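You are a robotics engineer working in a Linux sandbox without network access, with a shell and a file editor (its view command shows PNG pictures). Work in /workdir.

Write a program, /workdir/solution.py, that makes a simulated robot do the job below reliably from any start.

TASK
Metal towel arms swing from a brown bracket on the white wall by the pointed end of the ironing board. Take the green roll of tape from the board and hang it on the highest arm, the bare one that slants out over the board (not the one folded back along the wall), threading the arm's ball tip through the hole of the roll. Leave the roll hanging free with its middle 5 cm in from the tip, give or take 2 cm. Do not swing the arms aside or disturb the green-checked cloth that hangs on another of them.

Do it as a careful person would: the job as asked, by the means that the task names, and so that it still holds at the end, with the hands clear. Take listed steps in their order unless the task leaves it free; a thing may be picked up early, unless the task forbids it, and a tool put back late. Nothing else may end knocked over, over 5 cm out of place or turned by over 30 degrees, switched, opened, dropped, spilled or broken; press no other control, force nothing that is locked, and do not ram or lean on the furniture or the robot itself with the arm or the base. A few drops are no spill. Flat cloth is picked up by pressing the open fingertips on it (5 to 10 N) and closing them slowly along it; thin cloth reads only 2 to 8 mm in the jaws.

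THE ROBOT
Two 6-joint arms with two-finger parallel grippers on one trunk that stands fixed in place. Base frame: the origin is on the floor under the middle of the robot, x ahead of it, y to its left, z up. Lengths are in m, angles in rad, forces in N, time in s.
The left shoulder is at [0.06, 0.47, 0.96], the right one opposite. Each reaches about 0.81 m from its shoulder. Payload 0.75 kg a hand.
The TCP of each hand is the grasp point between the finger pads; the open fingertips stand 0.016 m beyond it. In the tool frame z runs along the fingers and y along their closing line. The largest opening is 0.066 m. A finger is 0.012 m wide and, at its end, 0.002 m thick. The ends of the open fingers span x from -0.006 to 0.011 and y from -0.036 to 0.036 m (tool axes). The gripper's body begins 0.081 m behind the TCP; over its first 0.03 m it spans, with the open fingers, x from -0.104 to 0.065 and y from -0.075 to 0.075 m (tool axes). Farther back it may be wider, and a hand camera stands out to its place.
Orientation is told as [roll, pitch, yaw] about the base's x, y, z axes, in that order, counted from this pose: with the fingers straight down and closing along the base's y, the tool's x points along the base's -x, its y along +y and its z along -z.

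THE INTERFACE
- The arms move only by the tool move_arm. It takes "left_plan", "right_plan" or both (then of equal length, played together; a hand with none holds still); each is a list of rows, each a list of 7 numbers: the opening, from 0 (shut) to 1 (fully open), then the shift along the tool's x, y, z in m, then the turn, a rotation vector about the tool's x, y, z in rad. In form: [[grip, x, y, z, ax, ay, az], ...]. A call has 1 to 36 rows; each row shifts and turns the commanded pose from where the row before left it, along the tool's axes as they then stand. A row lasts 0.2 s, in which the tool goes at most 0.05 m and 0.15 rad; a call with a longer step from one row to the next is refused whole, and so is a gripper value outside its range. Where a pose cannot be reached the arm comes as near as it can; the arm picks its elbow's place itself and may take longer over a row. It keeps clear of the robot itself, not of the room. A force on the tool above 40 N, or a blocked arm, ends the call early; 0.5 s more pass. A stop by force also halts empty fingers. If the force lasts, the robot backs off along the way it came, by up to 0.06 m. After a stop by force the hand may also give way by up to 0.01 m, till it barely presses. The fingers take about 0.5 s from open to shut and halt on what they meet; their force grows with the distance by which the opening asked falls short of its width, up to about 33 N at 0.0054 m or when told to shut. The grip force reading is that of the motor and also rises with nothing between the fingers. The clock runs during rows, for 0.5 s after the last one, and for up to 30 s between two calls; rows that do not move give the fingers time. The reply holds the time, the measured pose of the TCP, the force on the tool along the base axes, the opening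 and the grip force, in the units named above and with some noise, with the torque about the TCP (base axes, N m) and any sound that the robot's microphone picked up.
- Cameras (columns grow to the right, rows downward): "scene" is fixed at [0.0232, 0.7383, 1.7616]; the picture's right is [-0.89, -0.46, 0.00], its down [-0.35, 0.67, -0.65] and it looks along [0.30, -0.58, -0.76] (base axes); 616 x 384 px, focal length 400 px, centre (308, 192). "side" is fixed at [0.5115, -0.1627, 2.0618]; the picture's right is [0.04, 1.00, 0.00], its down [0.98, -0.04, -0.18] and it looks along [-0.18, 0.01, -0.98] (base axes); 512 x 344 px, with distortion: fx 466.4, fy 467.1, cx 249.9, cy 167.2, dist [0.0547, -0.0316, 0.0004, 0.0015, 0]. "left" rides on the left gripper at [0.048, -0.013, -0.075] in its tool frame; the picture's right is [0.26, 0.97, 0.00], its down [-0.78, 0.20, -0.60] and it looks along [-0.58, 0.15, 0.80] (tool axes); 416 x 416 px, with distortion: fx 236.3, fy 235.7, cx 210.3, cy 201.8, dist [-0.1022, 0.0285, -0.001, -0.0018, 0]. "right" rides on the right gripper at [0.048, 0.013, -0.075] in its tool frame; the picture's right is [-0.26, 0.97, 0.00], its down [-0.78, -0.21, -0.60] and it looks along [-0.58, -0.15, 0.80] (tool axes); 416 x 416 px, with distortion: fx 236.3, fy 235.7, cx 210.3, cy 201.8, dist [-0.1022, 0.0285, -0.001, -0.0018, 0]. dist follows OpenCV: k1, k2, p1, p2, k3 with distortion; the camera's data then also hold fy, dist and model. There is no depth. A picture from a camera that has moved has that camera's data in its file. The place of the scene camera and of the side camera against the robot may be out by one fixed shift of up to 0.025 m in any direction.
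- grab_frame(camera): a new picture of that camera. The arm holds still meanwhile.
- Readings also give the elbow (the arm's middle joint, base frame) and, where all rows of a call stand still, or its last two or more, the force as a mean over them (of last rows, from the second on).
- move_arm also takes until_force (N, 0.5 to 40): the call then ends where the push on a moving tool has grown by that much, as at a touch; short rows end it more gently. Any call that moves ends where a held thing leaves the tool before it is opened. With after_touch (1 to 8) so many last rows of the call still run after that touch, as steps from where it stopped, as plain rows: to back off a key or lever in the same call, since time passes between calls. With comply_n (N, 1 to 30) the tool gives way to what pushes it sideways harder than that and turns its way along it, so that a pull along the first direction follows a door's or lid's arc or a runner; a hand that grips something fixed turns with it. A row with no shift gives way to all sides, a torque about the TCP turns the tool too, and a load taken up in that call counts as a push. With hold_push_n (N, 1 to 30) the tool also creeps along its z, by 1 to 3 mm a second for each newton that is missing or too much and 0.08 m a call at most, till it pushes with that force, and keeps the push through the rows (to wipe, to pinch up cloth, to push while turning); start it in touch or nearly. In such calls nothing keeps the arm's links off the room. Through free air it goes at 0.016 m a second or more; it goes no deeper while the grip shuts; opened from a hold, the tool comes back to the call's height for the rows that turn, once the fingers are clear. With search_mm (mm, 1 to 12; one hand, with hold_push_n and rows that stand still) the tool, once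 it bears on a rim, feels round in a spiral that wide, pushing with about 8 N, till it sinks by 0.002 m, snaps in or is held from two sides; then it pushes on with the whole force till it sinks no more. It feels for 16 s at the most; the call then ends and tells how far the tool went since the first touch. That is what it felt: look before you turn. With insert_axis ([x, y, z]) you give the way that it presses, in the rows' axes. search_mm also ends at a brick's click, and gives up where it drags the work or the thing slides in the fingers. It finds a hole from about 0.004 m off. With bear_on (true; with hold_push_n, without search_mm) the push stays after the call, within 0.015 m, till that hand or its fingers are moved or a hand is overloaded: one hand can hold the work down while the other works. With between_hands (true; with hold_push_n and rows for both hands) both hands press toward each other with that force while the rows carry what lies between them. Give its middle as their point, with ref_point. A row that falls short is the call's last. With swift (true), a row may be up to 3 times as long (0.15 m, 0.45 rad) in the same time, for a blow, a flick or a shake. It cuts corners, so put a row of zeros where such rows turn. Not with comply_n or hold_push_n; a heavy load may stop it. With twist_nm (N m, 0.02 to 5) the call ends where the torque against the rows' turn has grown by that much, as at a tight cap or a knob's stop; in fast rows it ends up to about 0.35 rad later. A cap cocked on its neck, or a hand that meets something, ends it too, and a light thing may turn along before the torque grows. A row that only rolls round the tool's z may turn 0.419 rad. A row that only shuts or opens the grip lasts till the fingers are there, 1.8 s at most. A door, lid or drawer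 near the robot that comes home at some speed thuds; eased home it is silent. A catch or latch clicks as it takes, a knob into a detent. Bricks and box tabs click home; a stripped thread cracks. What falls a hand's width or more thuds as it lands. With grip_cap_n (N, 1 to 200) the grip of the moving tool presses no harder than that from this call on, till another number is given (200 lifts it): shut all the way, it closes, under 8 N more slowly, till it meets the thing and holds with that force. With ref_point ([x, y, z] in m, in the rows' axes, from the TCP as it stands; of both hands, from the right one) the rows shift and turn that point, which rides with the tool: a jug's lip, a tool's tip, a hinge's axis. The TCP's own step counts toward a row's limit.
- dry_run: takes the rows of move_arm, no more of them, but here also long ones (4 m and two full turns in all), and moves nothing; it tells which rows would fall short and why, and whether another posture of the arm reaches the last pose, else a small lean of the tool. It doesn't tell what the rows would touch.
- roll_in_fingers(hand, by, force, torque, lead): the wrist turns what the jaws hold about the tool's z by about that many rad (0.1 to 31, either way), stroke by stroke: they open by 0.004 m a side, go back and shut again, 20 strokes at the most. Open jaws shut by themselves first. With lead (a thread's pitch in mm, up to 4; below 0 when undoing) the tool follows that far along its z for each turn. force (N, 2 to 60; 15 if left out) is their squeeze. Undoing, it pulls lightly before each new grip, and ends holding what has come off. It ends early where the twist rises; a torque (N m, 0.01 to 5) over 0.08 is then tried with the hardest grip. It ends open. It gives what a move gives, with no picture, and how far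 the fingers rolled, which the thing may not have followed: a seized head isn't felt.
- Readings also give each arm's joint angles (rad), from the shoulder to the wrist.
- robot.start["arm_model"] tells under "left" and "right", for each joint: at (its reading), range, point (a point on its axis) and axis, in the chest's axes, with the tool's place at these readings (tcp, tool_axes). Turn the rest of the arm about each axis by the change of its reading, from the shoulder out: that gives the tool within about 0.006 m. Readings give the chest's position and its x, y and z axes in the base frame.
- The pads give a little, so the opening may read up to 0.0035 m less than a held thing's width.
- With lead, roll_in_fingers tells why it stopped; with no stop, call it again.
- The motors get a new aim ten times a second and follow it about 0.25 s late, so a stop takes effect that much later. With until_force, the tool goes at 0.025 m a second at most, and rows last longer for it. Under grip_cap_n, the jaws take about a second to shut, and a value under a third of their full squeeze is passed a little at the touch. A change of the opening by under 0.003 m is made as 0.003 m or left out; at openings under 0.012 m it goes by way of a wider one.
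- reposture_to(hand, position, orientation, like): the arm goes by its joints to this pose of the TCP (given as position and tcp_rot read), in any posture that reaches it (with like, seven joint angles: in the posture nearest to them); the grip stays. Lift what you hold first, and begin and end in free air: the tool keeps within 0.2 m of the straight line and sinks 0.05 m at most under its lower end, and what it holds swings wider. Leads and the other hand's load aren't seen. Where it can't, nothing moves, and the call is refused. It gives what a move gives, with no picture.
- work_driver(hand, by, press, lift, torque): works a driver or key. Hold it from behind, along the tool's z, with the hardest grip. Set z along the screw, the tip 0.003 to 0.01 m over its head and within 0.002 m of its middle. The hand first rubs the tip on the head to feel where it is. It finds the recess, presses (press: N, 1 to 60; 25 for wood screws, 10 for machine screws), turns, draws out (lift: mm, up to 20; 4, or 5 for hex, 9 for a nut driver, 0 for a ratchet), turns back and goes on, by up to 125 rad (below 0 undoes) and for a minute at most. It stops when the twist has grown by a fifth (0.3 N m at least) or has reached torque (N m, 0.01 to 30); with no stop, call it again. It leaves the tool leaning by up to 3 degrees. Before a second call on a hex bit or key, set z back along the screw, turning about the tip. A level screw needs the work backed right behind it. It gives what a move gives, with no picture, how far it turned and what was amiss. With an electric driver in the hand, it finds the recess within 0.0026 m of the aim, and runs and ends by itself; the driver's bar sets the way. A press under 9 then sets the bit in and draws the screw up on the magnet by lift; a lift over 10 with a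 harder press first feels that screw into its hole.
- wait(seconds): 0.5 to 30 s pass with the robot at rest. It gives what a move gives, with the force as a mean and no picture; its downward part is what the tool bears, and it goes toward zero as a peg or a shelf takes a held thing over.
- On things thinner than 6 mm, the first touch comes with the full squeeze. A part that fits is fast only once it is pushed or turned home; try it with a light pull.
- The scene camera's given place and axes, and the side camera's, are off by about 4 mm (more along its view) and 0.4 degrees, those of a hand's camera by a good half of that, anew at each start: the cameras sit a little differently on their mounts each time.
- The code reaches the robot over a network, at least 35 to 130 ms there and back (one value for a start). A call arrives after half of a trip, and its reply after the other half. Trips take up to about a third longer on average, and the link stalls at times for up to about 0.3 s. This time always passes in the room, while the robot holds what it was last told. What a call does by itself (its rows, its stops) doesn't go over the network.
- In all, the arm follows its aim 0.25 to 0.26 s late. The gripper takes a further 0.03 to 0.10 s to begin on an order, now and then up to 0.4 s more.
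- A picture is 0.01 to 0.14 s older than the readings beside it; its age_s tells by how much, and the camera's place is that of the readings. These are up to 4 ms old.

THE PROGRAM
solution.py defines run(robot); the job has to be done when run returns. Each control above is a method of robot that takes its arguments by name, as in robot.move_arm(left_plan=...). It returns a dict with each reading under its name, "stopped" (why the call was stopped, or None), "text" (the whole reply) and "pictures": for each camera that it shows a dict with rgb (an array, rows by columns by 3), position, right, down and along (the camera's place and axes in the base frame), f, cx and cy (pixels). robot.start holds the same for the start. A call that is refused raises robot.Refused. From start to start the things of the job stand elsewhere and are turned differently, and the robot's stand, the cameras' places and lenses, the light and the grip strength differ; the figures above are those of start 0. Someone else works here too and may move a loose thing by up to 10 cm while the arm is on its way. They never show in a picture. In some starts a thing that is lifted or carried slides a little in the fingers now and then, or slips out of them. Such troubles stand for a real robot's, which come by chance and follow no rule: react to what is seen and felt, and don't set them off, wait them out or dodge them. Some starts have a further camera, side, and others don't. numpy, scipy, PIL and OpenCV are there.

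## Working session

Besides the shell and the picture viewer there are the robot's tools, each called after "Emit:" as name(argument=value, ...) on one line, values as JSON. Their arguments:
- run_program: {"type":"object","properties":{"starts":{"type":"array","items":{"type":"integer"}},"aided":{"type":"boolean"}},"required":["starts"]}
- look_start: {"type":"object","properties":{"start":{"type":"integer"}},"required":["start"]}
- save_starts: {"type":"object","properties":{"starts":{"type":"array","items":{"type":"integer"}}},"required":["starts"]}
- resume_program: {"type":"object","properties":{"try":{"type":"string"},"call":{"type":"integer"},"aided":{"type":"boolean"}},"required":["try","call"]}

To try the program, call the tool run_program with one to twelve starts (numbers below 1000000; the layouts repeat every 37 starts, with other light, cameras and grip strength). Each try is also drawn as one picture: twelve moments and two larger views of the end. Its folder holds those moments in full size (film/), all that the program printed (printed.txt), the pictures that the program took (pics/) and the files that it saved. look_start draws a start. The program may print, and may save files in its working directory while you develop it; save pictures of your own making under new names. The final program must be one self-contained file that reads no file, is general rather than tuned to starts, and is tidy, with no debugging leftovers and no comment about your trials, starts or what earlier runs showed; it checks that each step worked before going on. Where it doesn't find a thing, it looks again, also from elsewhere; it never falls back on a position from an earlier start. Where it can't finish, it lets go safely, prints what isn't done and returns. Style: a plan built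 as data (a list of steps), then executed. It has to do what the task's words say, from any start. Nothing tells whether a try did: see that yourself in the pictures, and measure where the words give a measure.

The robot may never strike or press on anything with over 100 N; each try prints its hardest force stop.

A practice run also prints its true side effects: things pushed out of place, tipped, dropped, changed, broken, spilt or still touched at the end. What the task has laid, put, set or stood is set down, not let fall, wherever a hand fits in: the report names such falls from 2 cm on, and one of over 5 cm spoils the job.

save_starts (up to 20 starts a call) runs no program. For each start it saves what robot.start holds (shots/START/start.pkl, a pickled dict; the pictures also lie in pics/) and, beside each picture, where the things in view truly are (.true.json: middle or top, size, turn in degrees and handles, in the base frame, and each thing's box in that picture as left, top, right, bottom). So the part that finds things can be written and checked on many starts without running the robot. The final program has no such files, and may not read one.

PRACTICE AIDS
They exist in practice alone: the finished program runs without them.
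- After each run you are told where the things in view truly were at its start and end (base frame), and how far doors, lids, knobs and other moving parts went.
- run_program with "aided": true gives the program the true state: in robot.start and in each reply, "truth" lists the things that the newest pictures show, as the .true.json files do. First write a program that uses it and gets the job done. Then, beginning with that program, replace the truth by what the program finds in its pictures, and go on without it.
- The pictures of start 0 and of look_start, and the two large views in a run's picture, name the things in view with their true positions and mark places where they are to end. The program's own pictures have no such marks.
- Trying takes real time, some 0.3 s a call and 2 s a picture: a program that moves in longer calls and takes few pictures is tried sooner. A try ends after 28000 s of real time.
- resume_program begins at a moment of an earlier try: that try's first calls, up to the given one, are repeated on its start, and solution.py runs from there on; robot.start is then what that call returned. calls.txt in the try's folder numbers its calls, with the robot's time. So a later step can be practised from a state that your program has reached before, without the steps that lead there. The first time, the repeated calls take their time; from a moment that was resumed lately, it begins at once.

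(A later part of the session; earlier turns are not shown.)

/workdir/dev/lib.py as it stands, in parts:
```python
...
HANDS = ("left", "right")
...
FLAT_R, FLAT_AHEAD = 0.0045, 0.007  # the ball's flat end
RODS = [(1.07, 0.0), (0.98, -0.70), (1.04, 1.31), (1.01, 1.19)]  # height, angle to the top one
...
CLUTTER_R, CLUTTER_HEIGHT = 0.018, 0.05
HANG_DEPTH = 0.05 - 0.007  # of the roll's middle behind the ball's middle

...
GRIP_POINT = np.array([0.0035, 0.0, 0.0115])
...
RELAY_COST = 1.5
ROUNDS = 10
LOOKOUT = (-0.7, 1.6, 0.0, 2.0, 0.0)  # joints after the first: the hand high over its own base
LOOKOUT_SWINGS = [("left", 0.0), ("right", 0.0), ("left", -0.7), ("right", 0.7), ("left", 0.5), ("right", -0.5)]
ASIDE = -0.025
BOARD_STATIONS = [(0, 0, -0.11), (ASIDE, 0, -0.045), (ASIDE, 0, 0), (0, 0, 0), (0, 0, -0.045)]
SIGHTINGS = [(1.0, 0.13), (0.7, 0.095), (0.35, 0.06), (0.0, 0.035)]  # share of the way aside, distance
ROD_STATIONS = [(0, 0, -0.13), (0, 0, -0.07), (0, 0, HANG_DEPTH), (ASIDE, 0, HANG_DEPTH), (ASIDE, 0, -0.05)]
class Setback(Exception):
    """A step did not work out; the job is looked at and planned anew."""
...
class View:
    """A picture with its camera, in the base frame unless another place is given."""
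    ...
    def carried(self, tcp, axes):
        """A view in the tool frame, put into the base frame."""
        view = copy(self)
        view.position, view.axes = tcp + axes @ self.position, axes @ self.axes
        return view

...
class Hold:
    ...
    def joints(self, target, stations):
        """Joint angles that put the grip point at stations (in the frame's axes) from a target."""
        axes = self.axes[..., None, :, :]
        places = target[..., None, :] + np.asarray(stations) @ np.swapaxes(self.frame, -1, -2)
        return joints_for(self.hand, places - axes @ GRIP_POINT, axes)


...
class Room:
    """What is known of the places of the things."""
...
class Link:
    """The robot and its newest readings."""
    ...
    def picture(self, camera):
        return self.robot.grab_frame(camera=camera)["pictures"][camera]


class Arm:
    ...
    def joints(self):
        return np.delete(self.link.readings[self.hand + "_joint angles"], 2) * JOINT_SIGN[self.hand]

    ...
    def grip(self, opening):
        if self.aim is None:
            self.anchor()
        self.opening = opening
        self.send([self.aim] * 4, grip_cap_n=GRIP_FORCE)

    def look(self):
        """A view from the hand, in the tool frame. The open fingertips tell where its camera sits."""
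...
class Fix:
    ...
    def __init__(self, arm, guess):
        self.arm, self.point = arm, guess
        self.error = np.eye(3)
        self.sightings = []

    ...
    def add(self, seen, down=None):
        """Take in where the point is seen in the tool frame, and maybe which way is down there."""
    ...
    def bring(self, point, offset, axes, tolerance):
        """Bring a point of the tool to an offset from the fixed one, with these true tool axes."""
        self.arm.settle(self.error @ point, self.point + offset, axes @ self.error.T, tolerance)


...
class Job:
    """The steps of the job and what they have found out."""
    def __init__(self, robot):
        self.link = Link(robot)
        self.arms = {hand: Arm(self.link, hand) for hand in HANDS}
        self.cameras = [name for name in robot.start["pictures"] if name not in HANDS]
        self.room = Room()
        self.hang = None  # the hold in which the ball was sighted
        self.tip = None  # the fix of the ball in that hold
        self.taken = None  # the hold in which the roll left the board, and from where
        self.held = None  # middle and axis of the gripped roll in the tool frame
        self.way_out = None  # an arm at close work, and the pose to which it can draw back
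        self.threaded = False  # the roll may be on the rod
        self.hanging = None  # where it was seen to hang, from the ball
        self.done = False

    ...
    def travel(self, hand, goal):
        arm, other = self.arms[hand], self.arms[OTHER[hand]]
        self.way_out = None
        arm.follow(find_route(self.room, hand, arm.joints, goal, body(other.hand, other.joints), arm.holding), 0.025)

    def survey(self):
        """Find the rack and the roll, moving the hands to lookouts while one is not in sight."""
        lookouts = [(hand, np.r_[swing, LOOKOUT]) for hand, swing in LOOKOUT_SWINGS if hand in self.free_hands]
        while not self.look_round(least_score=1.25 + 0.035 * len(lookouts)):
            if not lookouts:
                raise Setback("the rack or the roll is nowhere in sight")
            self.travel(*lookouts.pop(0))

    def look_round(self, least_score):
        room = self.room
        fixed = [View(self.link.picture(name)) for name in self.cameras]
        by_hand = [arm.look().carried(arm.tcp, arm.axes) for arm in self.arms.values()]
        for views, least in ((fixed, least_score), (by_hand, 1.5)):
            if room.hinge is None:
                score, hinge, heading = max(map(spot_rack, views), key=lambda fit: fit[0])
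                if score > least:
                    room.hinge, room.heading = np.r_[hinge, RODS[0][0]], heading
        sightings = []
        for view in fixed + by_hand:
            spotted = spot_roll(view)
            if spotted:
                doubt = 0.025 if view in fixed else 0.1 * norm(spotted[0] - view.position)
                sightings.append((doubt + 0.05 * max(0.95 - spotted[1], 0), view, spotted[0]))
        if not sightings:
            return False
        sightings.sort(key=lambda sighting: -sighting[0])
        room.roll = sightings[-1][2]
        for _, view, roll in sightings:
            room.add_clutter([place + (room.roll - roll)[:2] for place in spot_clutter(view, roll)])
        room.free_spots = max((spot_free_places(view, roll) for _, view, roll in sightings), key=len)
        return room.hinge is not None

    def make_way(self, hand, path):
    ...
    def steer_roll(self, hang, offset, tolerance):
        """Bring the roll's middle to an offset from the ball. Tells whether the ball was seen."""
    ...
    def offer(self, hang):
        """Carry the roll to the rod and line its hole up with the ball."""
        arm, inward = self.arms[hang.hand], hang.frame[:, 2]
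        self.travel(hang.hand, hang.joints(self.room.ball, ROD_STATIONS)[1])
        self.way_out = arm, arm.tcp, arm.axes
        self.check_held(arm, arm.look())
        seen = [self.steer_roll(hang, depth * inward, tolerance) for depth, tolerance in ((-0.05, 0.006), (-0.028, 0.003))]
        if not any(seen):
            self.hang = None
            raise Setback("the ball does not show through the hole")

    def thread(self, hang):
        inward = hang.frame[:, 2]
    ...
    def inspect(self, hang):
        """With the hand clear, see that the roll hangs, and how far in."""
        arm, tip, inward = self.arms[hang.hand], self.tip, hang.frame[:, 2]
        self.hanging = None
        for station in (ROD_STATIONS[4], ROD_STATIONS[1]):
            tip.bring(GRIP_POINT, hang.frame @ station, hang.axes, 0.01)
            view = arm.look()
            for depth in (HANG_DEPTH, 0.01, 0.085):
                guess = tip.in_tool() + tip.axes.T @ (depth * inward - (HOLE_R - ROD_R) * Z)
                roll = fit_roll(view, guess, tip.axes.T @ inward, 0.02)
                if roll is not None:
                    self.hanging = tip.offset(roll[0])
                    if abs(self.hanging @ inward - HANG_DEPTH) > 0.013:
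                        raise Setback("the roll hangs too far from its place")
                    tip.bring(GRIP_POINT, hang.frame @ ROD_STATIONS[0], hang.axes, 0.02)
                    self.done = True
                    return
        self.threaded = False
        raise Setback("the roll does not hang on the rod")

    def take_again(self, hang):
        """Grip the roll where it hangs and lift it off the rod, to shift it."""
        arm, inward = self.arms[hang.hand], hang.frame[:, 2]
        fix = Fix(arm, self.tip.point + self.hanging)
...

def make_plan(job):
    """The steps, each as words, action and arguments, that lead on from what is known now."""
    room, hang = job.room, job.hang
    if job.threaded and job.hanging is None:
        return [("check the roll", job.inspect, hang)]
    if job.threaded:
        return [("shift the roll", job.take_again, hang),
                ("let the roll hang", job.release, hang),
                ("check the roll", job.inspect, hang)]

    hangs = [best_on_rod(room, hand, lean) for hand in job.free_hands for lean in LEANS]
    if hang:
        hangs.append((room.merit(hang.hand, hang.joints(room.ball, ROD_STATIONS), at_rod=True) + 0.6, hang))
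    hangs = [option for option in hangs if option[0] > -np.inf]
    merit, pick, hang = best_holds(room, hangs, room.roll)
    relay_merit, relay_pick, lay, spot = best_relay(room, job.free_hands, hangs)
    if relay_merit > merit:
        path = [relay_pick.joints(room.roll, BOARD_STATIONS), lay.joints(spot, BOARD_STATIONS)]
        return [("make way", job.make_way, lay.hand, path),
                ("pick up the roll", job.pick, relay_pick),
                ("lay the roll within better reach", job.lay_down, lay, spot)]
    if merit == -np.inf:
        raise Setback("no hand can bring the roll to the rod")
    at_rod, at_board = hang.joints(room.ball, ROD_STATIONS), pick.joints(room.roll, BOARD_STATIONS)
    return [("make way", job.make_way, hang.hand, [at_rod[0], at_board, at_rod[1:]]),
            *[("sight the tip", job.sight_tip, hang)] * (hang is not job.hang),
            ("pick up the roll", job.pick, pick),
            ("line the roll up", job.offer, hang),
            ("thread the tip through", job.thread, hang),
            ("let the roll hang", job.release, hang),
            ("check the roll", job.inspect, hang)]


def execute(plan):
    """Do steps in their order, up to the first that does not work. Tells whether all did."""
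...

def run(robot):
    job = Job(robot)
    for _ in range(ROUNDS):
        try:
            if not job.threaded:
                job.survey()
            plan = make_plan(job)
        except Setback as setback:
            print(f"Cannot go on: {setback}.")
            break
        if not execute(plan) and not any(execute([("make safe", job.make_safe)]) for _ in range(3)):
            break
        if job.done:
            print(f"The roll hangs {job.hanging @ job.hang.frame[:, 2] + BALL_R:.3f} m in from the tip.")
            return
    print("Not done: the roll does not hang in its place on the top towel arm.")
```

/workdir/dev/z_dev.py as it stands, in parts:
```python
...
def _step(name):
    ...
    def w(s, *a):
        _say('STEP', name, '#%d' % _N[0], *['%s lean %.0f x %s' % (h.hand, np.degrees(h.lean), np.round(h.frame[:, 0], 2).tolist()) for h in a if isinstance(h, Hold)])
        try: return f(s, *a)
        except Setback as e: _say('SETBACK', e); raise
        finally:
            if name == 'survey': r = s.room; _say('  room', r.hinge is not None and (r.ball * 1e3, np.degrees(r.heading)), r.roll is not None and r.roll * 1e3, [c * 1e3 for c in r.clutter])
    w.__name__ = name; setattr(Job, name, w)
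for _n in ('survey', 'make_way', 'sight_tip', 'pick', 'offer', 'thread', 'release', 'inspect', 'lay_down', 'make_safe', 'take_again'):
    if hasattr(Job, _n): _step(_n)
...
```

```bash
cd /workdir/dev; python3 - <<'E'
s=open('a_base.py').read()
s=s.replace("HANG_DEPTH = 0.05 - 0.007  # of the roll's middle behind the ball's middle","HANG_DEPTH = 0.047  # of the roll's middle behind the ball's middle")
s=s.replace("BOARD_STATIONS = [(0, 0, -0.11),","BOARD_STATIONS = [(1.5 * ASIDE, 0, -0.11),")
s=s.replace("ROUNDS = 10","ROUNDS = 16")
open('a_base.py','w').write(s)
s=open('e_job.py').read()
old=s[s.index("    def survey(self):"):s.index("        sightings = []")]
new='''    def look_elsewhere(self):
        """Move a hand to the next lookout, which also uncovers the board for the fixed cameras."""
        hand, swing = LOOKOUT_SWINGS[self.lookouts_used % len(LOOKOUT_SWINGS)]
        self.lookouts_used += 1
        if hand in self.free_hands:
            self.travel(hand, np.r_[swing, LOOKOUT])

    def look_round(self):
        """Find the rack, the roll and what else stands on the board, with all cameras."""
        room = self.room
        if self.threaded:
            return
        fixed = [View(self.link.picture(name)) for name in self.cameras]
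        by_hand = [arm.look().carried(arm.tcp, arm.axes) for arm in self.arms.values()]
        for views, least in ((fixed, max(1.45 - 0.05 * self.lookouts_used, 1.25)), (by_hand, 1.5)):
            if room.hinge is None:
                score, hinge, heading = max(map(spot_rack, views), key=lambda fit: fit[0])
                if score > least:
                    room.hinge, room.heading = np.r_[hinge, RODS[0][0]], heading
'''
s=s.replace(old,new)
s=s.replace('''        if not sightings:
            return False
''','''        if not sightings:
            room.roll = None
            return
''')
s=s.replace('''key=len)
        return room.hinge is not None
''','''key=len)
''')
s=s.replace('''        self.room = Room()
''','''        self.room = Room()
        self.lookouts_used = 0
''')
s=s.replace('''            raise Setback("the ball does not show through the hole")
''','''            raise Setback("the ball does not show through the hole")
        self.way_out = arm, arm.tcp - 0.04 * inward, arm.axes
''')
s=s.replace('''                    tip.bring(GRIP_POINT, hang.frame @ ROD_STATIONS[0], hang.axes, 0.02)
                    self.done = True
                    return
        self.threaded = False
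        raise Setback("the roll does not hang on the rod")
''','''                    self.done = True
                    return
        self.threaded = False
        raise Setback("the roll does not hang on the rod")

    def withdraw(self, hang):
        self.tip.bring(GRIP_POINT, hang.frame @ ROD_STATIONS[0], hang.axes, 0.02)
''')
old=s[s.index("def make_plan(job):"):s.index("    hangs = [best_on_rod")]
new='''def make_plan(job):
    """The steps, each as words, action and arguments, that lead on from what is known now."""
    def last_steps(hang):
        return [("let the roll hang", job.release, hang),
                ("check the roll", job.inspect, hang),
                ("draw the hand back", job.withdraw, hang)]

    room, hang = job.room, job.hang
    search = [("look from elsewhere", job.look_elsewhere)]
    if job.threaded and job.hanging is None:
        return last_steps(hang)[1:]
    if job.threaded:
        return [("shift the roll", job.take_again, hang), *last_steps(hang)]
    if room.hinge is None or room.roll is None:
        print("The rack or the roll is not in sight.")
        return search

'''
s=s.replace(old,new)
s=s.replace('''        raise Setback("no hand can bring the roll to the rod")
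''','''        print("No hand can bring the roll to the rod from where it is seen.")
        return search
''')
s=s.replace('''            ("thread the tip through", job.thread, hang),
            ("let the roll hang", job.release, hang),
            ("check the roll", job.inspect, hang)]
''','''            ("thread the tip through", job.thread, hang),
            *last_steps(hang)]
''')
old=s[s.index("def run(robot):"):]
new='''def run(robot):
    job = Job(robot)
    make_safe = ("make safe", job.make_safe)
    for _ in range(ROUNDS):
        if execute([make_safe, ("look round", job.look_round)]):
            execute(make_plan(job))
        if job.done:
            print(f"The roll hangs {job.hanging @ job.hang.frame[:, 2] + FLAT_AHEAD:.3f} m in from the tip.")
            return
    execute([make_safe])
    print("Not done: the roll does not hang in its place on the top towel arm.")
'''
s=s.replace(old,new)
open('e_job.py','w').write(s)
s=open('z_dev.py').read()
s=s.replace("if name == 'survey'","if name == 'look_round'").replace("('survey', 'make_way'","('look_round', 'look_elsewhere', 'make_way'")
open('z_dev.py','w').write(s)
E
cat > z_hack.py <<'E'

# ---- forced mishaps, for testing the recovery paths
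_ONCE = set()
def _first(k):
    if k in _ONCE: return False
    _ONCE.add(k); return True
if HACK == 'blind':
    _pic = Link.picture
    def _p(s, c):
        p = dict(_pic(s, c))
        if c not in HANDS: p['rgb'] = np.full_like(p['rgb'], 90)
        return p
    Link.picture = _p
if HACK == 'drop':
    _off = Job.offer
    def _o(s, hang):
        if _first('drop'):
            arm = s.arms[hang.hand]; s.travel(hang.hand, hang.joints(s.room.ball, ROD_STATIONS)[0]); arm.grip(1); arm.grip(1); raise Setback('HACK drop')
        return _off(s, hang)
    Job.offer = _o
if HACK == 'rod':
    _rel = Job.release
    def _r(s, hang):
        if _first('abort'):
            s.steer_roll(hang, HANG_DEPTH * hang.frame[:, 2] - 0.009 * Z, 0.003); raise Setback('HACK abort')
        if _first('shallow'):
            s.steer_roll(hang, 0.025 * hang.frame[:, 2], 0.003); s.arms[hang.hand].grip(1); raise Setback('HACK slip on rod')
        return _rel(s, hang)
    Job.release = _r
E
cat > build.sh <<'E'
#!/bin/bash
cd /workdir/dev
cat a_base.py b_vision.py c_plan.py d_arm.py e_job.py > lib.py
if [ "$1" = final ]; then cp lib.py ../solution.py; else cat lib.py z_dev.py > ../solution.py; fi
if [ "$1" = hack ]; then echo "HACK='$2'" >> ../solution.py; cat z_hack.py >> ../solution.py; fi
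python3 -c "import ast;ast.parse(open('/workdir/solution.py').read())"
E
./build.sh hack rod; python3 t_mc.py | grep -v 'direct 40' | cut -c1-130
```

```text
 0 direct 29 relay 0 none [(array([0.64, 0.05]), [0.267]), (array([ 0.58, -0.01]), [0.278]), (array([0.635, 0.01 ]), [0.293]), (ar
 3 direct 15 relay 25 none []
11 direct 29 relay 0 none [(array([0.705, 0.145]), [0.277]), (array([0.725, 0.11 ]), [0.312]), (array([0.7 , 0.12]), [0.286]), (ar
14 direct 28 relay 0 none [(array([0.72, 0.15]), [0.242]), (array([0.75 , 0.265]), [0.153]), (array([0.73, 0.17]), [0.226]), (arra
18 direct 36 relay 0 none [(array([0.71 , 0.155]), [0.191]), (array([0.73 , 0.165]), [0.192]), (array([0.685, 0.12 ]), [0.215]), (
```

Emit:
run_program(starts=[102,110,117])

```text
start 102: the program ran to its end; ended at 192 s after 132 calls; force stops 0; side effects: none; picture: runs/009_start102/film.png
truly, at the start (base frame, m): insulating tape middle [0.326, 0.316, 0.889], turned 171.0 degrees; pot cloth middle [0.556, -0.334, 0.952], its own corners [[0.639, -0.252, 0.864], [0.463, -0.382, 0.85], [0.47, -0.412, 0.873], [0.651, -0.277, 0.857]], 14% lying open; block battery middle [0.364, 0.38, 0.904], turned -90.0 degrees; third towel arm middle [0.585, -0.313, 1.04], turned to 117.0 degrees (shut 0.0, open 122.0); second towel arm middle [0.575, -0.297, 1.01], turned to 110.0 degrees (shut 0.0, open 122.0); ironing board middle [0.464, 0.45, 0.439], turned -90.0 degrees; tray cloth middle [0.464, 0.599, 0.88], its own corners [[0.319, 0.777, 0.88], [0.318, 0.435, 0.88], [0.6, 0.427, 0.88], [0.601, 0.768, 0.88]], 100% lying open
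truly, at the end (base frame, m): insulating tape middle [0.469, -0.01, 1.058], turned -131.0 degrees; pot cloth middle [0.556, -0.334, 0.952], its own corners [[0.639, -0.252, 0.864], [0.463, -0.382, 0.85], [0.47, -0.412, 0.873], [0.651, -0.277, 0.857]], 14% lying open; block battery middle [0.364, 0.38, 0.904], turned -90.0 degrees; third towel arm middle [0.585, -0.313, 1.04], turned to 117.0 degrees (shut 0.0, open 122.0); top towel arm middle [0.594, -0.115, 1.07], turned to 41.9 degrees (shut 0.0, open 122.0); second towel arm middle [0.575, -0.297, 1.01], turned to 110.0 degrees (shut 0.0, open 122.0); lowest towel arm middle [0.691, -0.059, 0.98], turned to 2.0 degrees (shut 0.0, open 122.0)
truly, parts that move: third towel arm turns from 0 (shut) to 122 (open) degrees: 117 at the start, 117 to 117 on the way, 117 at the end; second towel arm turns from 0 (shut) to 122 (open) degrees: 110 at the start, 110 to 110 on the way, 110 at the end; top towel arm turns from 0 (shut) to 122 (open) degrees: 42 at the start, 41.9 to 42 on the way, 41.9 at the end; lowest towel arm turns from 0 (shut) to 122 (open) degrees: 2 at the start, 2 to 2 on the way, 2 at the end; pendant lamp switch turns from 50 (shut) to 0 (open) degrees: 50 at the start, 50 to 50 on the way, 50 at the end; wall lamp switch turns from 50 (shut) to 0 (open) degrees: 50 at the start, 50 to 50 on the way, 50 at the end; table lamp switch turns from 50 (shut) to 0 (open) degrees: 50 at the start, 50 to 50 on the way, 50 at the end
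Could not pick up the roll: move_arm was stopped: stopped in row 9 (left hand): the held thing left the tool; the commanded pose is now the measured one.
Could not let the roll hang: HACK abort.
Could not let the roll hang: HACK slip on rod.
Could not check the roll: the roll hangs too far from its place.
The roll hangs 0.055 m in from the tip.

start 110: the program ran to its end; ended at 186 s after 123 calls; force stops 0; side effects: none; picture: runs/009_start110/film.png
truly, at the start (base frame, m): insulating tape middle [0.506, 0.252, 0.889], turned 8.0 degrees; pot cloth middle [0.506, -0.484, 0.952], its own corners [[0.589, -0.403, 0.864], [0.413, -0.532, 0.85], [0.42, -0.562, 0.873], [0.601, -0.428, 0.857]], 14% lying open; top towel arm middle [0.544, -0.265, 1.07], turned to 42.0 degrees (shut 0.0, open 122.0); tray cloth middle [0.45, 0.536, 0.88], its own corners [[0.305, 0.714, 0.88], [0.304, 0.372, 0.88], [0.586, 0.364, 0.88], [0.587, 0.705, 0.88]], 100% lying open; lowest towel arm middle [0.641, -0.21, 0.98], turned to 2.0 degrees (shut 0.0, open 122.0); block battery middle [0.35, 0.317, 0.904], turned -90.0 degrees; second towel arm middle [0.525, -0.447, 1.01], turned to 110.0 degrees (shut 0.0, open 122.0)
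truly, at the end (base frame, m): insulating tape middle [0.422, -0.163, 1.058], turned -131.0 degrees; pot cloth middle [0.506, -0.484, 0.952], its own corners [[0.589, -0.403, 0.864], [0.413, -0.532, 0.85], [0.42, -0.562, 0.873], [0.601, -0.428, 0.857]], 14% lying open; top towel arm middle [0.544, -0.265, 1.07], turned to 41.9 degrees (shut 0.0, open 122.0); second towel arm middle [0.525, -0.447, 1.01], turned to 110.0 degrees (shut 0.0, open 122.0); block battery middle [0.35, 0.317, 0.904], turned -90.0 degrees; lowest towel arm middle [0.641, -0.21, 0.98], turned to 2.0 degrees (shut 0.0, open 122.0); third towel arm middle [0.535, -0.464, 1.04], turned to 117.0 degrees (shut 0.0, open 122.0)
truly, parts that move: top towel arm turns from 0 (shut) to 122 (open) degrees: 42 at the start, 41.7 to 42 on the way, 41.9 at the end; lowest towel arm turns from 0 (shut) to 122 (open) degrees: 2 at the start, 2 to 2 on the way, 2 at the end; second towel arm turns from 0 (shut) to 122 (open) degrees: 110 at the start, 110 to 110 on the way, 110 at the end; third towel arm turns from 0 (shut) to 122 (open) degrees: 117 at the start, 117 to 117 on the way, 117 at the end; pendant lamp switch turns from 50 (shut) to 0 (open) degrees: 50 at the start, 50 to 50 on the way, 50 at the end; wall lamp switch turns from 50 (shut) to 0 (open) degrees: 50 at the start, 50 to 50 on the way, 50 at the end; table lamp switch turns from 50 (shut) to 0 (open) degrees: 50 at the start, 50 to 50 on the way, 50 at the end
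Could not pick up the roll: the roll has moved.
Could not let the roll hang: HACK abort.
Could not let the roll hang: HACK slip on rod.
Could not check the roll: the roll hangs too far from its place.
The roll hangs 0.055 m in from the tip.

start 117: the program ran to its end; ended at 179 s after 125 calls; force stops 0; side effects: none; picture: runs/009_start117/film.png
truly, at the start (base frame, m): insulating tape middle [0.37, 0.346, 0.889], turned -76.0 degrees; pot cloth middle [0.506, -0.384, 0.952], its own corners [[0.589, -0.302, 0.864], [0.413, -0.432, 0.85], [0.42, -0.462, 0.873], [0.601, -0.327, 0.857]], 14% lying open; third towel arm middle [0.535, -0.363, 1.04], turned to 117.0 degrees (shut 0.0, open 122.0); second towel arm middle [0.525, -0.347, 1.01], turned to 110.0 degrees (shut 0.0, open 122.0); block battery middle [0.35, 0.427, 0.904], turned -90.0 degrees; top towel arm middle [0.544, -0.165, 1.07], turned to 42.0 degrees (shut 0.0, open 122.0); pantry lamp switch middle [0.682, -0.402, 1.255], turned to 0.0 degrees (shut 50.0, open 0.0); table lamp switch middle [0.682, -0.354, 1.245], turned to 50.0 degrees (shut 50.0, open 0.0); wall lamp switch middle [0.682, -0.306, 1.245], turned to 50.0 degrees (shut 50.0, open 0.0); pendant lamp switch middle [0.682, -0.258, 1.245], turned to 50.0 degrees (shut 50.0, open 0.0)
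truly, at the end (base frame, m): insulating tape middle [0.426, -0.062, 1.058], turned 49.0 degrees; pot cloth middle [0.506, -0.384, 0.952], its own corners [[0.589, -0.302, 0.864], [0.413, -0.432, 0.85], [0.42, -0.462, 0.873], [0.601, -0.327, 0.857]], 14% lying open; third towel arm middle [0.535, -0.363, 1.04], turned to 117.0 degrees (shut 0.0, open 122.0); second towel arm middle [0.525, -0.347, 1.01], turned to 110.0 degrees (shut 0.0, open 122.0); top towel arm middle [0.545, -0.164, 1.07], turned to 41.3 degrees (shut 0.0, open 122.0); pantry lamp switch middle [0.682, -0.402, 1.255], turned to 0.0 degrees (shut 50.0, open 0.0); lowest towel arm middle [0.641, -0.109, 0.98], turned to 2.0 degrees (shut 0.0, open 122.0); table lamp switch middle [0.682, -0.354, 1.245], turned to 50.0 degrees (shut 50.0, open 0.0); block battery middle [0.35, 0.427, 0.904], turned -90.0 degrees; wall lamp switch middle [0.682, -0.306, 1.245], turned to 50.0 degrees (shut 50.0, open 0.0); pendant lamp switch middle [0.682, -0.258, 1.245], turned to 50.0 degrees (shut 50.0, open 0.0)
truly, parts that move: third towel arm turns from 0 (shut) to 122 (open) degrees: 117 at the start, 117 to 117 on the way, 117 at the end; second towel arm turns from 0 (shut) to 122 (open) degrees: 110 at the start, 110 to 110 on the way, 110 at the end; top towel arm turns from 0 (shut) to 122 (open) degrees: 42 at the start, 41.3 to 42 on the way, 41.3 at the end; pantry lamp switch turns from 50 (shut) to 0 (open) degrees: 0 at the start, 0 to 0 on the way, 0 at the end; table lamp switch turns from 50 (shut) to 0 (open) degrees: 50 at the start, 50 to 50 on the way, 50 at the end; wall lamp switch turns from 50 (shut) to 0 (open) degrees: 50 at the start, 50 to 50 on the way, 50 at the end; pendant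 lamp switch turns from 50 (shut) to 0 (open) degrees: 50 at the start, 50 to 50 on the way, 50 at the end; lowest towel arm turns from 0 (shut) to 122 (open) degrees: 2 at the start, 2 to 2 on the way, 2 at the end
Could not let the roll hang: HACK abort.
Could not let the roll hang: HACK slip on rod.
Could not check the roll: the roll hangs too far from its place.
The roll hangs 0.056 m in from the tip.
```

```bash
cd /workdir/dev; for r in 009_start102 007_start3 006_start3; do echo == $r; grep -B7 -A9 'STOP stopped in row' ../runs/$r/trace.txt | sed -e 's/array(//g; s/])/]/g; s/  */ /g; s/\[ /[/g' | grep -v ' pic \|STEP\|SETB' | cut -c1-130; done; echo; grep -h -B3 'grip 0' ../runs/008*/trace.txt | grep 'roll\|grip' | sed -e 's/array(//g; s/])/]/g; s/  */ /g; s/\[ /[/g' | cut -c1-32 | paste - -
```

```text
== 009_start102
 fix [334. 318.3 890.7] w [-1.4 -2.6 -1.1]
 #21 t36 l n2 err [1.1 -1.8 0.9] q [0 0 -5 -1 -2 3] way [1 1 -1 1 -1 1] F11
 #22 t37 l n1 err [1. -0.5 -0.6] q [0 3 0 6 -4 -4] way [1 1 1 1 1 -1] F6
 roll ([0.1, -0.4, -0.4], 'd', [0.1, -0.2, 0.2], 'tilt', [1. , 0.4, 0.6])
 fix [334. 318.6 890.6] w [-1.5 -2.6 -1.3]
 grip 0 0.0595 19.3
 #25 move_arm STOP stopped in row 9 (left hand): the held thing left the tool; the commanded pose is now the measured one []
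 grip 1 0.0658 0.1
 #28 t49 l n7 err [0.4 -0.1 0.4] q [-2 0 0 5 0 8] way [-1 -1 -1 -1 1 -1] F10
== 007_start3
 roll ([21.7, 0.3, 11.9], 'd', [0. , -0.1, -0.3], 'tilt', [-0.2, 0. , -0.1])
 fix [381. 34.1 890.6] w [0. -1. -1.4]
 #55 t96 r n2 err [-0.7 0.3 -0.2] q [4 -2 3 -9 -5 8] way [1 1 -1 -1 1 1] F22
 roll ([0. , 0.3, 0.7], 'd', [-0.1, -0.3, 0.4], 'tilt', [-0.8, -0.1, -0.4])
 fix [380.6 34.3 890.2] w [0.1 -1. -1.3]
 grip 0 0.06 18.1
 #58 move_arm STOP stopped in row 6 (right hand): the held thing left the tool; the commanded pose is now the measured one []
 grip 1 0.0657 0.1
 #61 t106 r n6 err [0.2 0. 1.9] q [-1 -3 0 4 -1 -5] way [1 -1 -1 -1 1 1] F10
== 006_start3
 fix [429.1 197.4 888.4] w [-0.5 1.5 0.2]
 #46 t79 l n2 err [0.3 1. -0.2] q [3 0 -1 -2 2 4] way [1 1 -1 -1 1 1] F17
 #47 t81 l n1 err [0.3 -0.7 -0.5] q [0 4 -6 -2 4 0] way [-1 1 -1 1 -1 -1] F17
 roll ([-0.2, -0.5, 0.3], 'd', [-0.4, 0.4, 0.2], 'tilt', [0.3, 0.2, 0.1])
 fix [428.9 196.9 888. ] w [-0.7 1.4 0.6]
 grip 0 0.0612 18.3
 #50 move_arm STOP stopped in row 9 (left hand): the held thing left the tool; the commanded pose is now the measured one []
 grip 1 0.0657 0.0
 #53 t91 l n5 err [-0. 1.5 0.3] q [1 -3 4 3 0 -5] way [-1 -1 -1 -1 1 1] F10

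 roll ([-0.8, -1. , 0.4], 'd', [	 grip 0 0.0595 19.2
 roll ([-1. , -0.1, -0.7], 'd', 	 grip 0 0.0609 17.7
 roll ([-0. , 0.1, 1. ], 'd', [0	 grip 0 0.0607 18.4
 roll ([0.3, -0.1, 0.8], 'd', [0	 grip 0 0.0605 17.8
 roll ([0.4, 1.4, 0.2], 'd', [-0	 grip 0 0.0595 16.1
 roll ([0. , -0.8, -0.1], 'd', [	 grip 0 0.0592 17.0
 roll ([-0.4, -0.4, 0.7], 'd', [	 grip 0 0.0599 22.1
 roll ([0.7, -1.1, 0.7], 'd', [0	 grip 0 0.059 18.7
 roll ([0.4, 0.4, 0.8], 'd', [0.	 grip 0 0.0611 18.4
 roll ([0.4, -0.1, 1.1], 'd', [0	 grip 0 0.0598 17.3
```

```bash
cd /workdir/dev; ./build.sh hack drop; sed -i 's/^ROUNDS = 16/ROUNDS = 4/' ../solution.py
```

```text
(no output)
```

Emit:
run_program(starts=[105,110,113,108])

```text
start 105: the program ran to its end; ended at 76 s after 50 calls; force stops 0; side effects: insulating tape on the floor; picture: runs/010_start105/film.png
truly, at the start (base frame, m): insulating tape middle [0.431, 0.213, 0.889], turned 159.0 degrees; pot cloth middle [0.656, -0.334, 0.952], its own corners [[0.739, -0.252, 0.864], [0.563, -0.382, 0.85], [0.57, -0.412, 0.873], [0.751, -0.277, 0.857]], 14% lying open; block battery middle [0.379, 0.38, 0.904], turned -90.0 degrees; third towel arm middle [0.685, -0.313, 1.04], turned to 117.0 degrees (shut 0.0, open 122.0); second towel arm middle [0.675, -0.297, 1.01], turned to 110.0 degrees (shut 0.0, open 122.0)
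truly, at the end (base frame, m): insulating tape middle [0.349, -1.442, 0.031], turned -115.0 degrees; pot cloth middle [0.656, -0.334, 0.952], its own corners [[0.739, -0.252, 0.864], [0.563, -0.382, 0.85], [0.57, -0.412, 0.873], [0.751, -0.277, 0.857]], 14% lying open; block battery middle [0.379, 0.38, 0.904], turned -90.0 degrees
truly, parts that move: third towel arm turns from 0 (shut) to 122 (open) degrees: 117 at the start, 117 to 117 on the way, 117 at the end; second towel arm turns from 0 (shut) to 122 (open) degrees: 110 at the start, 110 to 110 on the way, 110 at the end; top towel arm turns from 0 (shut) to 122 (open) degrees: 42 at the start, 42 to 42 on the way, 42 at the end; lowest towel arm turns from 0 (shut) to 122 (open) degrees: 2 at the start, 2 to 2 on the way, 2 at the end
Could not line the roll up: HACK drop.
The rack or the roll is not in sight.
The rack or the roll is not in sight.
The rack or the roll is not in sight.
Not done: the roll does not hang in its place on the top towel arm.

start 110: the program ran to its end; ended at 104 s after 62 calls; force stops 0; side effects: insulating tape is still touched; picture: runs/010_start110/film.png
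truly, at the start (base frame, m): insulating tape middle [0.506, 0.252, 0.889], turned 8.0 degrees; pot cloth middle [0.506, -0.484, 0.952], its own corners [[0.589, -0.403, 0.864], [0.413, -0.532, 0.85], [0.42, -0.562, 0.873], [0.601, -0.428, 0.857]], 14% lying open; top towel arm middle [0.544, -0.265, 1.07], turned to 42.0 degrees (shut 0.0, open 122.0); tray cloth middle [0.45, 0.536, 0.88], its own corners [[0.305, 0.714, 0.88], [0.304, 0.372, 0.88], [0.586, 0.364, 0.88], [0.587, 0.705, 0.88]], 100% lying open; lowest towel arm middle [0.641, -0.21, 0.98], turned to 2.0 degrees (shut 0.0, open 122.0); block battery middle [0.35, 0.317, 0.904], turned -90.0 degrees; second towel arm middle [0.525, -0.447, 1.01], turned to 110.0 degrees (shut 0.0, open 122.0)
truly, at the end (base frame, m): pot cloth middle [0.506, -0.484, 0.952], its own corners [[0.589, -0.403, 0.864], [0.413, -0.532, 0.85], [0.42, -0.562, 0.873], [0.601, -0.428, 0.857]], 14% lying open; third towel arm middle [0.535, -0.464, 1.04], turned to 117.0 degrees (shut 0.0, open 122.0); block battery middle [0.35, 0.317, 0.904], turned -90.0 degrees; second towel arm middle [0.525, -0.447, 1.01], turned to 110.0 degrees (shut 0.0, open 122.0); top towel arm middle [0.544, -0.265, 1.07], turned to 42.0 degrees (shut 0.0, open 122.0); tray cloth middle [0.45, 0.536, 0.88], its own corners [[0.305, 0.714, 0.88], [0.304, 0.372, 0.88], [0.586, 0.364, 0.88], [0.587, 0.705, 0.88]], 100% lying open
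truly, parts that move: top towel arm turns from 0 (shut) to 122 (open) degrees: 42 at the start, 42 to 42 on the way, 42 at the end; lowest towel arm turns from 0 (shut) to 122 (open) degrees: 2 at the start, 2 to 2 on the way, 2 at the end; second towel arm turns from 0 (shut) to 122 (open) degrees: 110 at the start, 110 to 110 on the way, 110 at the end; third towel arm turns from 0 (shut) to 122 (open) degrees: 117 at the start, 117 to 117 on the way, 117 at the end; pendant lamp switch turns from 50 (shut) to 0 (open) degrees: 50 at the start, 50 to 50 on the way, 50 at the end
Could not pick up the roll: move_arm was stopped: stopped in row 7 (left hand): the held thing left the tool; the commanded pose is now the measured one.
Could not line the roll up: HACK drop.
The rack or the roll is not in sight.
The rack or the roll is not in sight.
Not done: the roll does not hang in its place on the top towel arm.

start 113: the program ran to its end; ended at 87 s after 52 calls; force stops 0; side effects: insulating tape on the floor; picture: runs/010_start113/film.png
truly, at the start (base frame, m): insulating tape middle [0.358, 0.113, 0.889], turned -148.0 degrees; pot cloth middle [0.556, -0.434, 0.952], its own corners [[0.639, -0.353, 0.864], [0.463, -0.482, 0.85], [0.47, -0.512, 0.873], [0.651, -0.378, 0.857]], 14% lying open; block battery middle [0.358, 0.28, 0.904], turned -90.0 degrees; top towel arm middle [0.594, -0.215, 1.07], turned to 42.0 degrees (shut 0.0, open 122.0); second towel arm middle [0.575, -0.397, 1.01], turned to 110.0 degrees (shut 0.0, open 122.0); third towel arm middle [0.585, -0.414, 1.04], turned to 117.0 degrees (shut 0.0, open 122.0)
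truly, at the end (base frame, m): pot cloth middle [0.556, -0.434, 0.952], its own corners [[0.639, -0.353, 0.864], [0.463, -0.482, 0.85], [0.47, -0.512, 0.873], [0.651, -0.378, 0.857]], 14% lying open; block battery middle [0.358, 0.28, 0.904], turned -90.0 degrees; tray cloth middle [0.458, 0.499, 0.88], its own corners [[0.313, 0.677, 0.88], [0.312, 0.335, 0.88], [0.594, 0.327, 0.88], [0.595, 0.668, 0.88]], 100% lying open; third towel arm middle [0.585, -0.414, 1.04], turned to 117.0 degrees (shut 0.0, open 122.0); second towel arm middle [0.575, -0.397, 1.01], turned to 110.0 degrees (shut 0.0, open 122.0)
truly, parts that move: top towel arm turns from 0 (shut) to 122 (open) degrees: 42 at the start, 42 to 42 on the way, 42 at the end; second towel arm turns from 0 (shut) to 122 (open) degrees: 110 at the start, 110 to 110 on the way, 110 at the end; third towel arm turns from 0 (shut) to 122 (open) degrees: 117 at the start, 117 to 117 on the way, 117 at the end; lowest towel arm turns from 0 (shut) to 122 (open) degrees: 2 at the start, 2 to 2 on the way, 2 at the end
Could not pick up the roll: the roll has moved.
Could not line the roll up: HACK drop.
The rack or the roll is not in sight.
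The rack or the roll is not in sight.
Not done: the roll does not hang in its place on the top towel arm.

start 108: the program ran to its end; ended at 105 s after 70 calls; force stops 0; side effects: none; picture: runs/010_start108/film.png
truly, at the start (base frame, m): insulating tape middle [0.6, 0.287, 0.889], turned -119.0 degrees; pot cloth middle [0.556, -0.384, 0.952], its own corners [[0.639, -0.302, 0.864], [0.463, -0.432, 0.85], [0.47, -0.462, 0.873], [0.651, -0.327, 0.857]], 14% lying open; third towel arm middle [0.585, -0.363, 1.04], turned to 117.0 degrees (shut 0.0, open 122.0); second towel arm middle [0.575, -0.347, 1.01], turned to 110.0 degrees (shut 0.0, open 122.0); block battery middle [0.4, 0.43, 0.904], turned -90.0 degrees; top towel arm middle [0.594, -0.165, 1.07], turned to 42.0 degrees (shut 0.0, open 122.0); pantry lamp switch middle [0.732, -0.402, 1.255], turned to 0.0 degrees (shut 50.0, open 0.0)
truly, at the end (base frame, m): insulating tape middle [0.473, -0.064, 1.059], turned 52.0 degrees; pot cloth middle [0.556, -0.384, 0.952], its own corners [[0.639, -0.302, 0.864], [0.463, -0.432, 0.85], [0.47, -0.462, 0.873], [0.651, -0.327, 0.857]], 14% lying open; third towel arm middle [0.585, -0.363, 1.04], turned to 117.0 degrees (shut 0.0, open 122.0); second towel arm middle [0.575, -0.347, 1.01], turned to 110.0 degrees (shut 0.0, open 122.0); top towel arm middle [0.594, -0.165, 1.07], turned to 42.0 degrees (shut 0.0, open 122.0); lowest towel arm middle [0.691, -0.109, 0.98], turned to 2.0 degrees (shut 0.0, open 122.0); block battery middle [0.4, 0.43, 0.904], turned -90.0 degrees; pantry lamp switch middle [0.732, -0.402, 1.255], turned to 0.0 degrees (shut 50.0, open 0.0)
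truly, parts that move: third towel arm turns from 0 (shut) to 122 (open) degrees: 117 at the start, 117 to 117 on the way, 117 at the end; second towel arm turns from 0 (shut) to 122 (open) degrees: 110 at the start, 110 to 110 on the way, 110 at the end; top towel arm turns from 0 (shut) to 122 (open) degrees: 42 at the start, 42 to 42 on the way, 42 at the end; pantry lamp switch turns from 50 (shut) to 0 (open) degrees: 0 at the start, 0 to 0 on the way, 0 at the end; lowest towel arm turns from 0 (shut) to 122 (open) degrees: 2 at the start, 2 to 2 on the way, 2 at the end; pendant lamp switch turns from 50 (shut) to 0 (open) degrees: 50 at the start, 50 to 50 on the way, 50 at the end; wall lamp switch turns from 50 (shut) to 0 (open) degrees: 50 at the start, 50 to 50 on the way, 50 at the end; table lamp switch turns from 50 (shut) to 0 (open) degrees: 50 at the start, 50 to 50 on the way, 50 at the end
Could not line the roll up: move_arm was stopped: stopped in row 6 (left hand): the held thing left the tool; the commanded pose is now the measured one.
The roll hangs 0.056 m in from the tip.
```

```bash
cd /workdir/dev; ./build.sh hack blind
```

```text
(no output)
```

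Emit:
run_program(starts=[105,110,118])

```text
start 105: the program ran to its end; ended at 145 s after 81 calls; force stops 0; side effects: none; picture: runs/011_start105/film.png
truly, at the start (base frame, m): insulating tape middle [0.431, 0.213, 0.889], turned 159.0 degrees; pot cloth middle [0.656, -0.334, 0.952], its own corners [[0.739, -0.252, 0.864], [0.563, -0.382, 0.85], [0.57, -0.412, 0.873], [0.751, -0.277, 0.857]], 14% lying open; block battery middle [0.379, 0.38, 0.904], turned -90.0 degrees; third towel arm middle [0.685, -0.313, 1.04], turned to 117.0 degrees (shut 0.0, open 122.0); second towel arm middle [0.675, -0.297, 1.01], turned to 110.0 degrees (shut 0.0, open 122.0)
truly, at the end (base frame, m): insulating tape middle [0.572, -0.013, 1.059], turned 49.0 degrees; pot cloth middle [0.656, -0.334, 0.952], its own corners [[0.739, -0.252, 0.864], [0.563, -0.382, 0.85], [0.57, -0.412, 0.873], [0.751, -0.277, 0.857]], 14% lying open; block battery middle [0.379, 0.38, 0.904], turned -90.0 degrees; top towel arm middle [0.694, -0.115, 1.07], turned to 42.0 degrees (shut 0.0, open 122.0); lowest towel arm middle [0.791, -0.059, 0.98], turned to 2.0 degrees (shut 0.0, open 122.0); ironing board middle [0.479, 0.45, 0.439], turned -90.0 degrees
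truly, parts that move: third towel arm turns from 0 (shut) to 122 (open) degrees: 117 at the start, 117 to 117 on the way, 117 at the end; second towel arm turns from 0 (shut) to 122 (open) degrees: 110 at the start, 110 to 110 on the way, 110 at the end; top towel arm turns from 0 (shut) to 122 (open) degrees: 42 at the start, 42 to 42 on the way, 42 at the end; lowest towel arm turns from 0 (shut) to 122 (open) degrees: 2 at the start, 2 to 2 on the way, 2 at the end; pendant lamp switch turns from 50 (shut) to 0 (open) degrees: 50 at the start, 50 to 50 on the way, 50 at the end; wall lamp switch turns from 50 (shut) to 0 (open) degrees: 50 at the start, 50 to 50 on the way, 50 at the end; table lamp switch turns from 50 (shut) to 0 (open) degrees: 50 at the start, 50 to 50 on the way, 50 at the end
The rack or the roll is not in sight.
The rack or the roll is not in sight.
The rack or the roll is not in sight.
The rack or the roll is not in sight.
Could not pick up the roll: the roll has moved.
The roll hangs 0.055 m in from the tip.

start 110: the program ran to its end; ended at 104 s after 69 calls; force stops 0; side effects: none; picture: runs/011_start110/film.png
truly, at the start (base frame, m): insulating tape middle [0.506, 0.252, 0.889], turned 8.0 degrees; pot cloth middle [0.506, -0.484, 0.952], its own corners [[0.589, -0.403, 0.864], [0.413, -0.532, 0.85], [0.42, -0.562, 0.873], [0.601, -0.428, 0.857]], 14% lying open; top towel arm middle [0.544, -0.265, 1.07], turned to 42.0 degrees (shut 0.0, open 122.0); tray cloth middle [0.45, 0.536, 0.88], its own corners [[0.305, 0.714, 0.88], [0.304, 0.372, 0.88], [0.586, 0.364, 0.88], [0.587, 0.705, 0.88]], 100% lying open; lowest towel arm middle [0.641, -0.21, 0.98], turned to 2.0 degrees (shut 0.0,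 open 122.0); block battery middle [0.35, 0.317, 0.904], turned -90.0 degrees; second towel arm middle [0.525, -0.447, 1.01], turned to 110.0 degrees (shut 0.0, open 122.0)
truly, at the end (base frame, m): insulating tape middle [0.422, -0.164, 1.058], turned -136.0 degrees; pot cloth middle [0.506, -0.484, 0.952], its own corners [[0.589, -0.403, 0.864], [0.413, -0.532, 0.85], [0.42, -0.562, 0.873], [0.601, -0.428, 0.857]], 14% lying open; top towel arm middle [0.544, -0.265, 1.07], turned to 42.0 degrees (shut 0.0, open 122.0); third towel arm middle [0.535, -0.464, 1.04], turned to 117.0 degrees (shut 0.0, open 122.0); block battery middle [0.35, 0.317, 0.904], turned -90.0 degrees; second towel arm middle [0.525, -0.447, 1.01], turned to 110.0 degrees (shut 0.0, open 122.0); lowest towel arm middle [0.641, -0.21, 0.98], turned to 2.0 degrees (shut 0.0, open 122.0)
truly, parts that move: top towel arm turns from 0 (shut) to 122 (open) degrees: 42 at the start, 42 to 42 on the way, 42 at the end; lowest towel arm turns from 0 (shut) to 122 (open) degrees: 2 at the start, 2 to 2 on the way, 2 at the end; second towel arm turns from 0 (shut) to 122 (open) degrees: 110 at the start, 110 to 110 on the way, 110 at the end; third towel arm turns from 0 (shut) to 122 (open) degrees: 117 at the start, 117 to 117 on the way, 117 at the end; pendant lamp switch turns from 50 (shut) to 0 (open) degrees: 50 at the start, 50 to 50 on the way, 50 at the end; wall lamp switch turns from 50 (shut) to 0 (open) degrees: 50 at the start, 50 to 50 on the way, 50 at the end; table lamp switch turns from 50 (shut) to 0 (open) degrees: 50 at the start, 50 to 50 on the way, 50 at the end
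The rack or the roll is not in sight.
The rack or the roll is not in sight.
The rack or the roll is not in sight.
The roll hangs 0.052 m in from the tip.

start 118: the program ran to its end; ended at 189 s after 82 calls; force stops 0; side effects: none; picture: runs/011_start118/film.png
truly, at the start (base frame, m): insulating tape middle [0.556, 0.243, 0.889], turned 65.0 degrees; pot cloth middle [0.23, -0.343, 0.953], its own corners [[0.34, -0.326, 0.85], [0.135, -0.317, 0.838], [0.112, -0.339, 0.881], [0.337, -0.371, 0.877]], 15% lying open; top towel arm middle [0.409, -0.219, 1.07], turned to 42.0 degrees (shut 0.0, open 122.0); second towel arm middle [0.268, -0.334, 1.01], turned to 110.1 degrees (shut 0.0, open 122.0); third towel arm middle [0.263, -0.352, 1.04], turned to 116.9 degrees (shut 0.0, open 122.0); lowest towel arm middle [0.517, -0.248, 0.98], turned to 2.0 degrees (shut 0.0, open 122.0); pendant lamp switch middle [0.441, -0.382, 1.245], turned to 50.0 degrees (shut 50.0, open 0.0); wall lamp switch middle [0.407, -0.416, 1.245], turned to 50.0 degrees (shut 50.0, open 0.0); table lamp switch middle [0.373, -0.45, 1.245], turned to 50.0 degrees (shut 50.0, open 0.0); block battery middle [0.491, 0.4, 0.904], turned -135.0 degrees; pantry lamp switch middle [0.34, -0.484, 1.255], turned to 0.0 degrees (shut 50.0, open 0.0)
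truly, at the end (base frame, m): insulating tape middle [0.556, 0.243, 0.889], turned 65.0 degrees; pot cloth middle [0.23, -0.343, 0.953], its own corners [[0.34, -0.326, 0.85], [0.135, -0.317, 0.838], [0.112, -0.339, 0.881], [0.337, -0.371, 0.877]], 15% lying open; third towel arm middle [0.263, -0.352, 1.04], turned to 116.9 degrees (shut 0.0, open 122.0); pantry lamp switch middle [0.34, -0.484, 1.255], turned to 0.0 degrees (shut 50.0, open 0.0); table lamp switch middle [0.373, -0.45, 1.245], turned to 50.0 degrees (shut 50.0, open 0.0); second towel arm middle [0.268, -0.334, 1.01], turned to 110.1 degrees (shut 0.0, open 122.0); wall lamp switch middle [0.407, -0.416, 1.245], turned to 50.0 degrees (shut 50.0, open 0.0); pendant lamp switch middle [0.441, -0.382, 1.245], turned to 50.0 degrees (shut 50.0, open 0.0); top towel arm middle [0.409, -0.219, 1.07], turned to 42.0 degrees (shut 0.0, open 122.0)
truly, parts that move: top towel arm turns from 0 (shut) to 122 (open) degrees: 42 at the start, 42 to 42 on the way, 42 at the end; second towel arm turns from 0 (shut) to 122 (open) degrees: 110.1 at the start, 110.1 to 110.1 on the way, 110.1 at the end; third towel arm turns from 0 (shut) to 122 (open) degrees: 116.9 at the start, 116.9 to 116.9 on the way, 116.9 at the end; lowest towel arm turns from 0 (shut) to 122 (open) degrees: 2 at the start, 2 to 2 on the way, 2 at the end; pendant lamp switch turns from 50 (shut) to 0 (open) degrees: 50 at the start, 50 to 50 on the way, 50 at the end; wall lamp switch turns from 50 (shut) to 0 (open) degrees: 50 at the start, 50 to 50 on the way, 50 at the end; table lamp switch turns from 50 (shut) to 0 (open) degrees: 50 at the start, 50 to 50 on the way, 50 at the end; pantry lamp switch turns from 50 (shut) to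 0 (open) degrees: 0 at the start, 0 to 0 on the way, 0 at the end
The rack or the roll is not in sight.
The rack or the roll is not in sight.
The rack or the roll is not in sight.
The rack or the roll is not in sight.
The rack or the roll is not in sight.
The rack or the roll is not in sight.
The rack or the roll is not in sight.
The rack or the roll is not in sight.
The rack or the roll is not in sight.
The rack or the roll is not in sight.
The rack or the roll is not in sight.
The rack or the roll is not in sight.
The rack or the roll is not in sight.
The rack or the roll is not in sight.
The rack or the roll is not in sight.
The rack or the roll is not in sight.
Not done: the roll does not hang in its place on the top towel arm.
```

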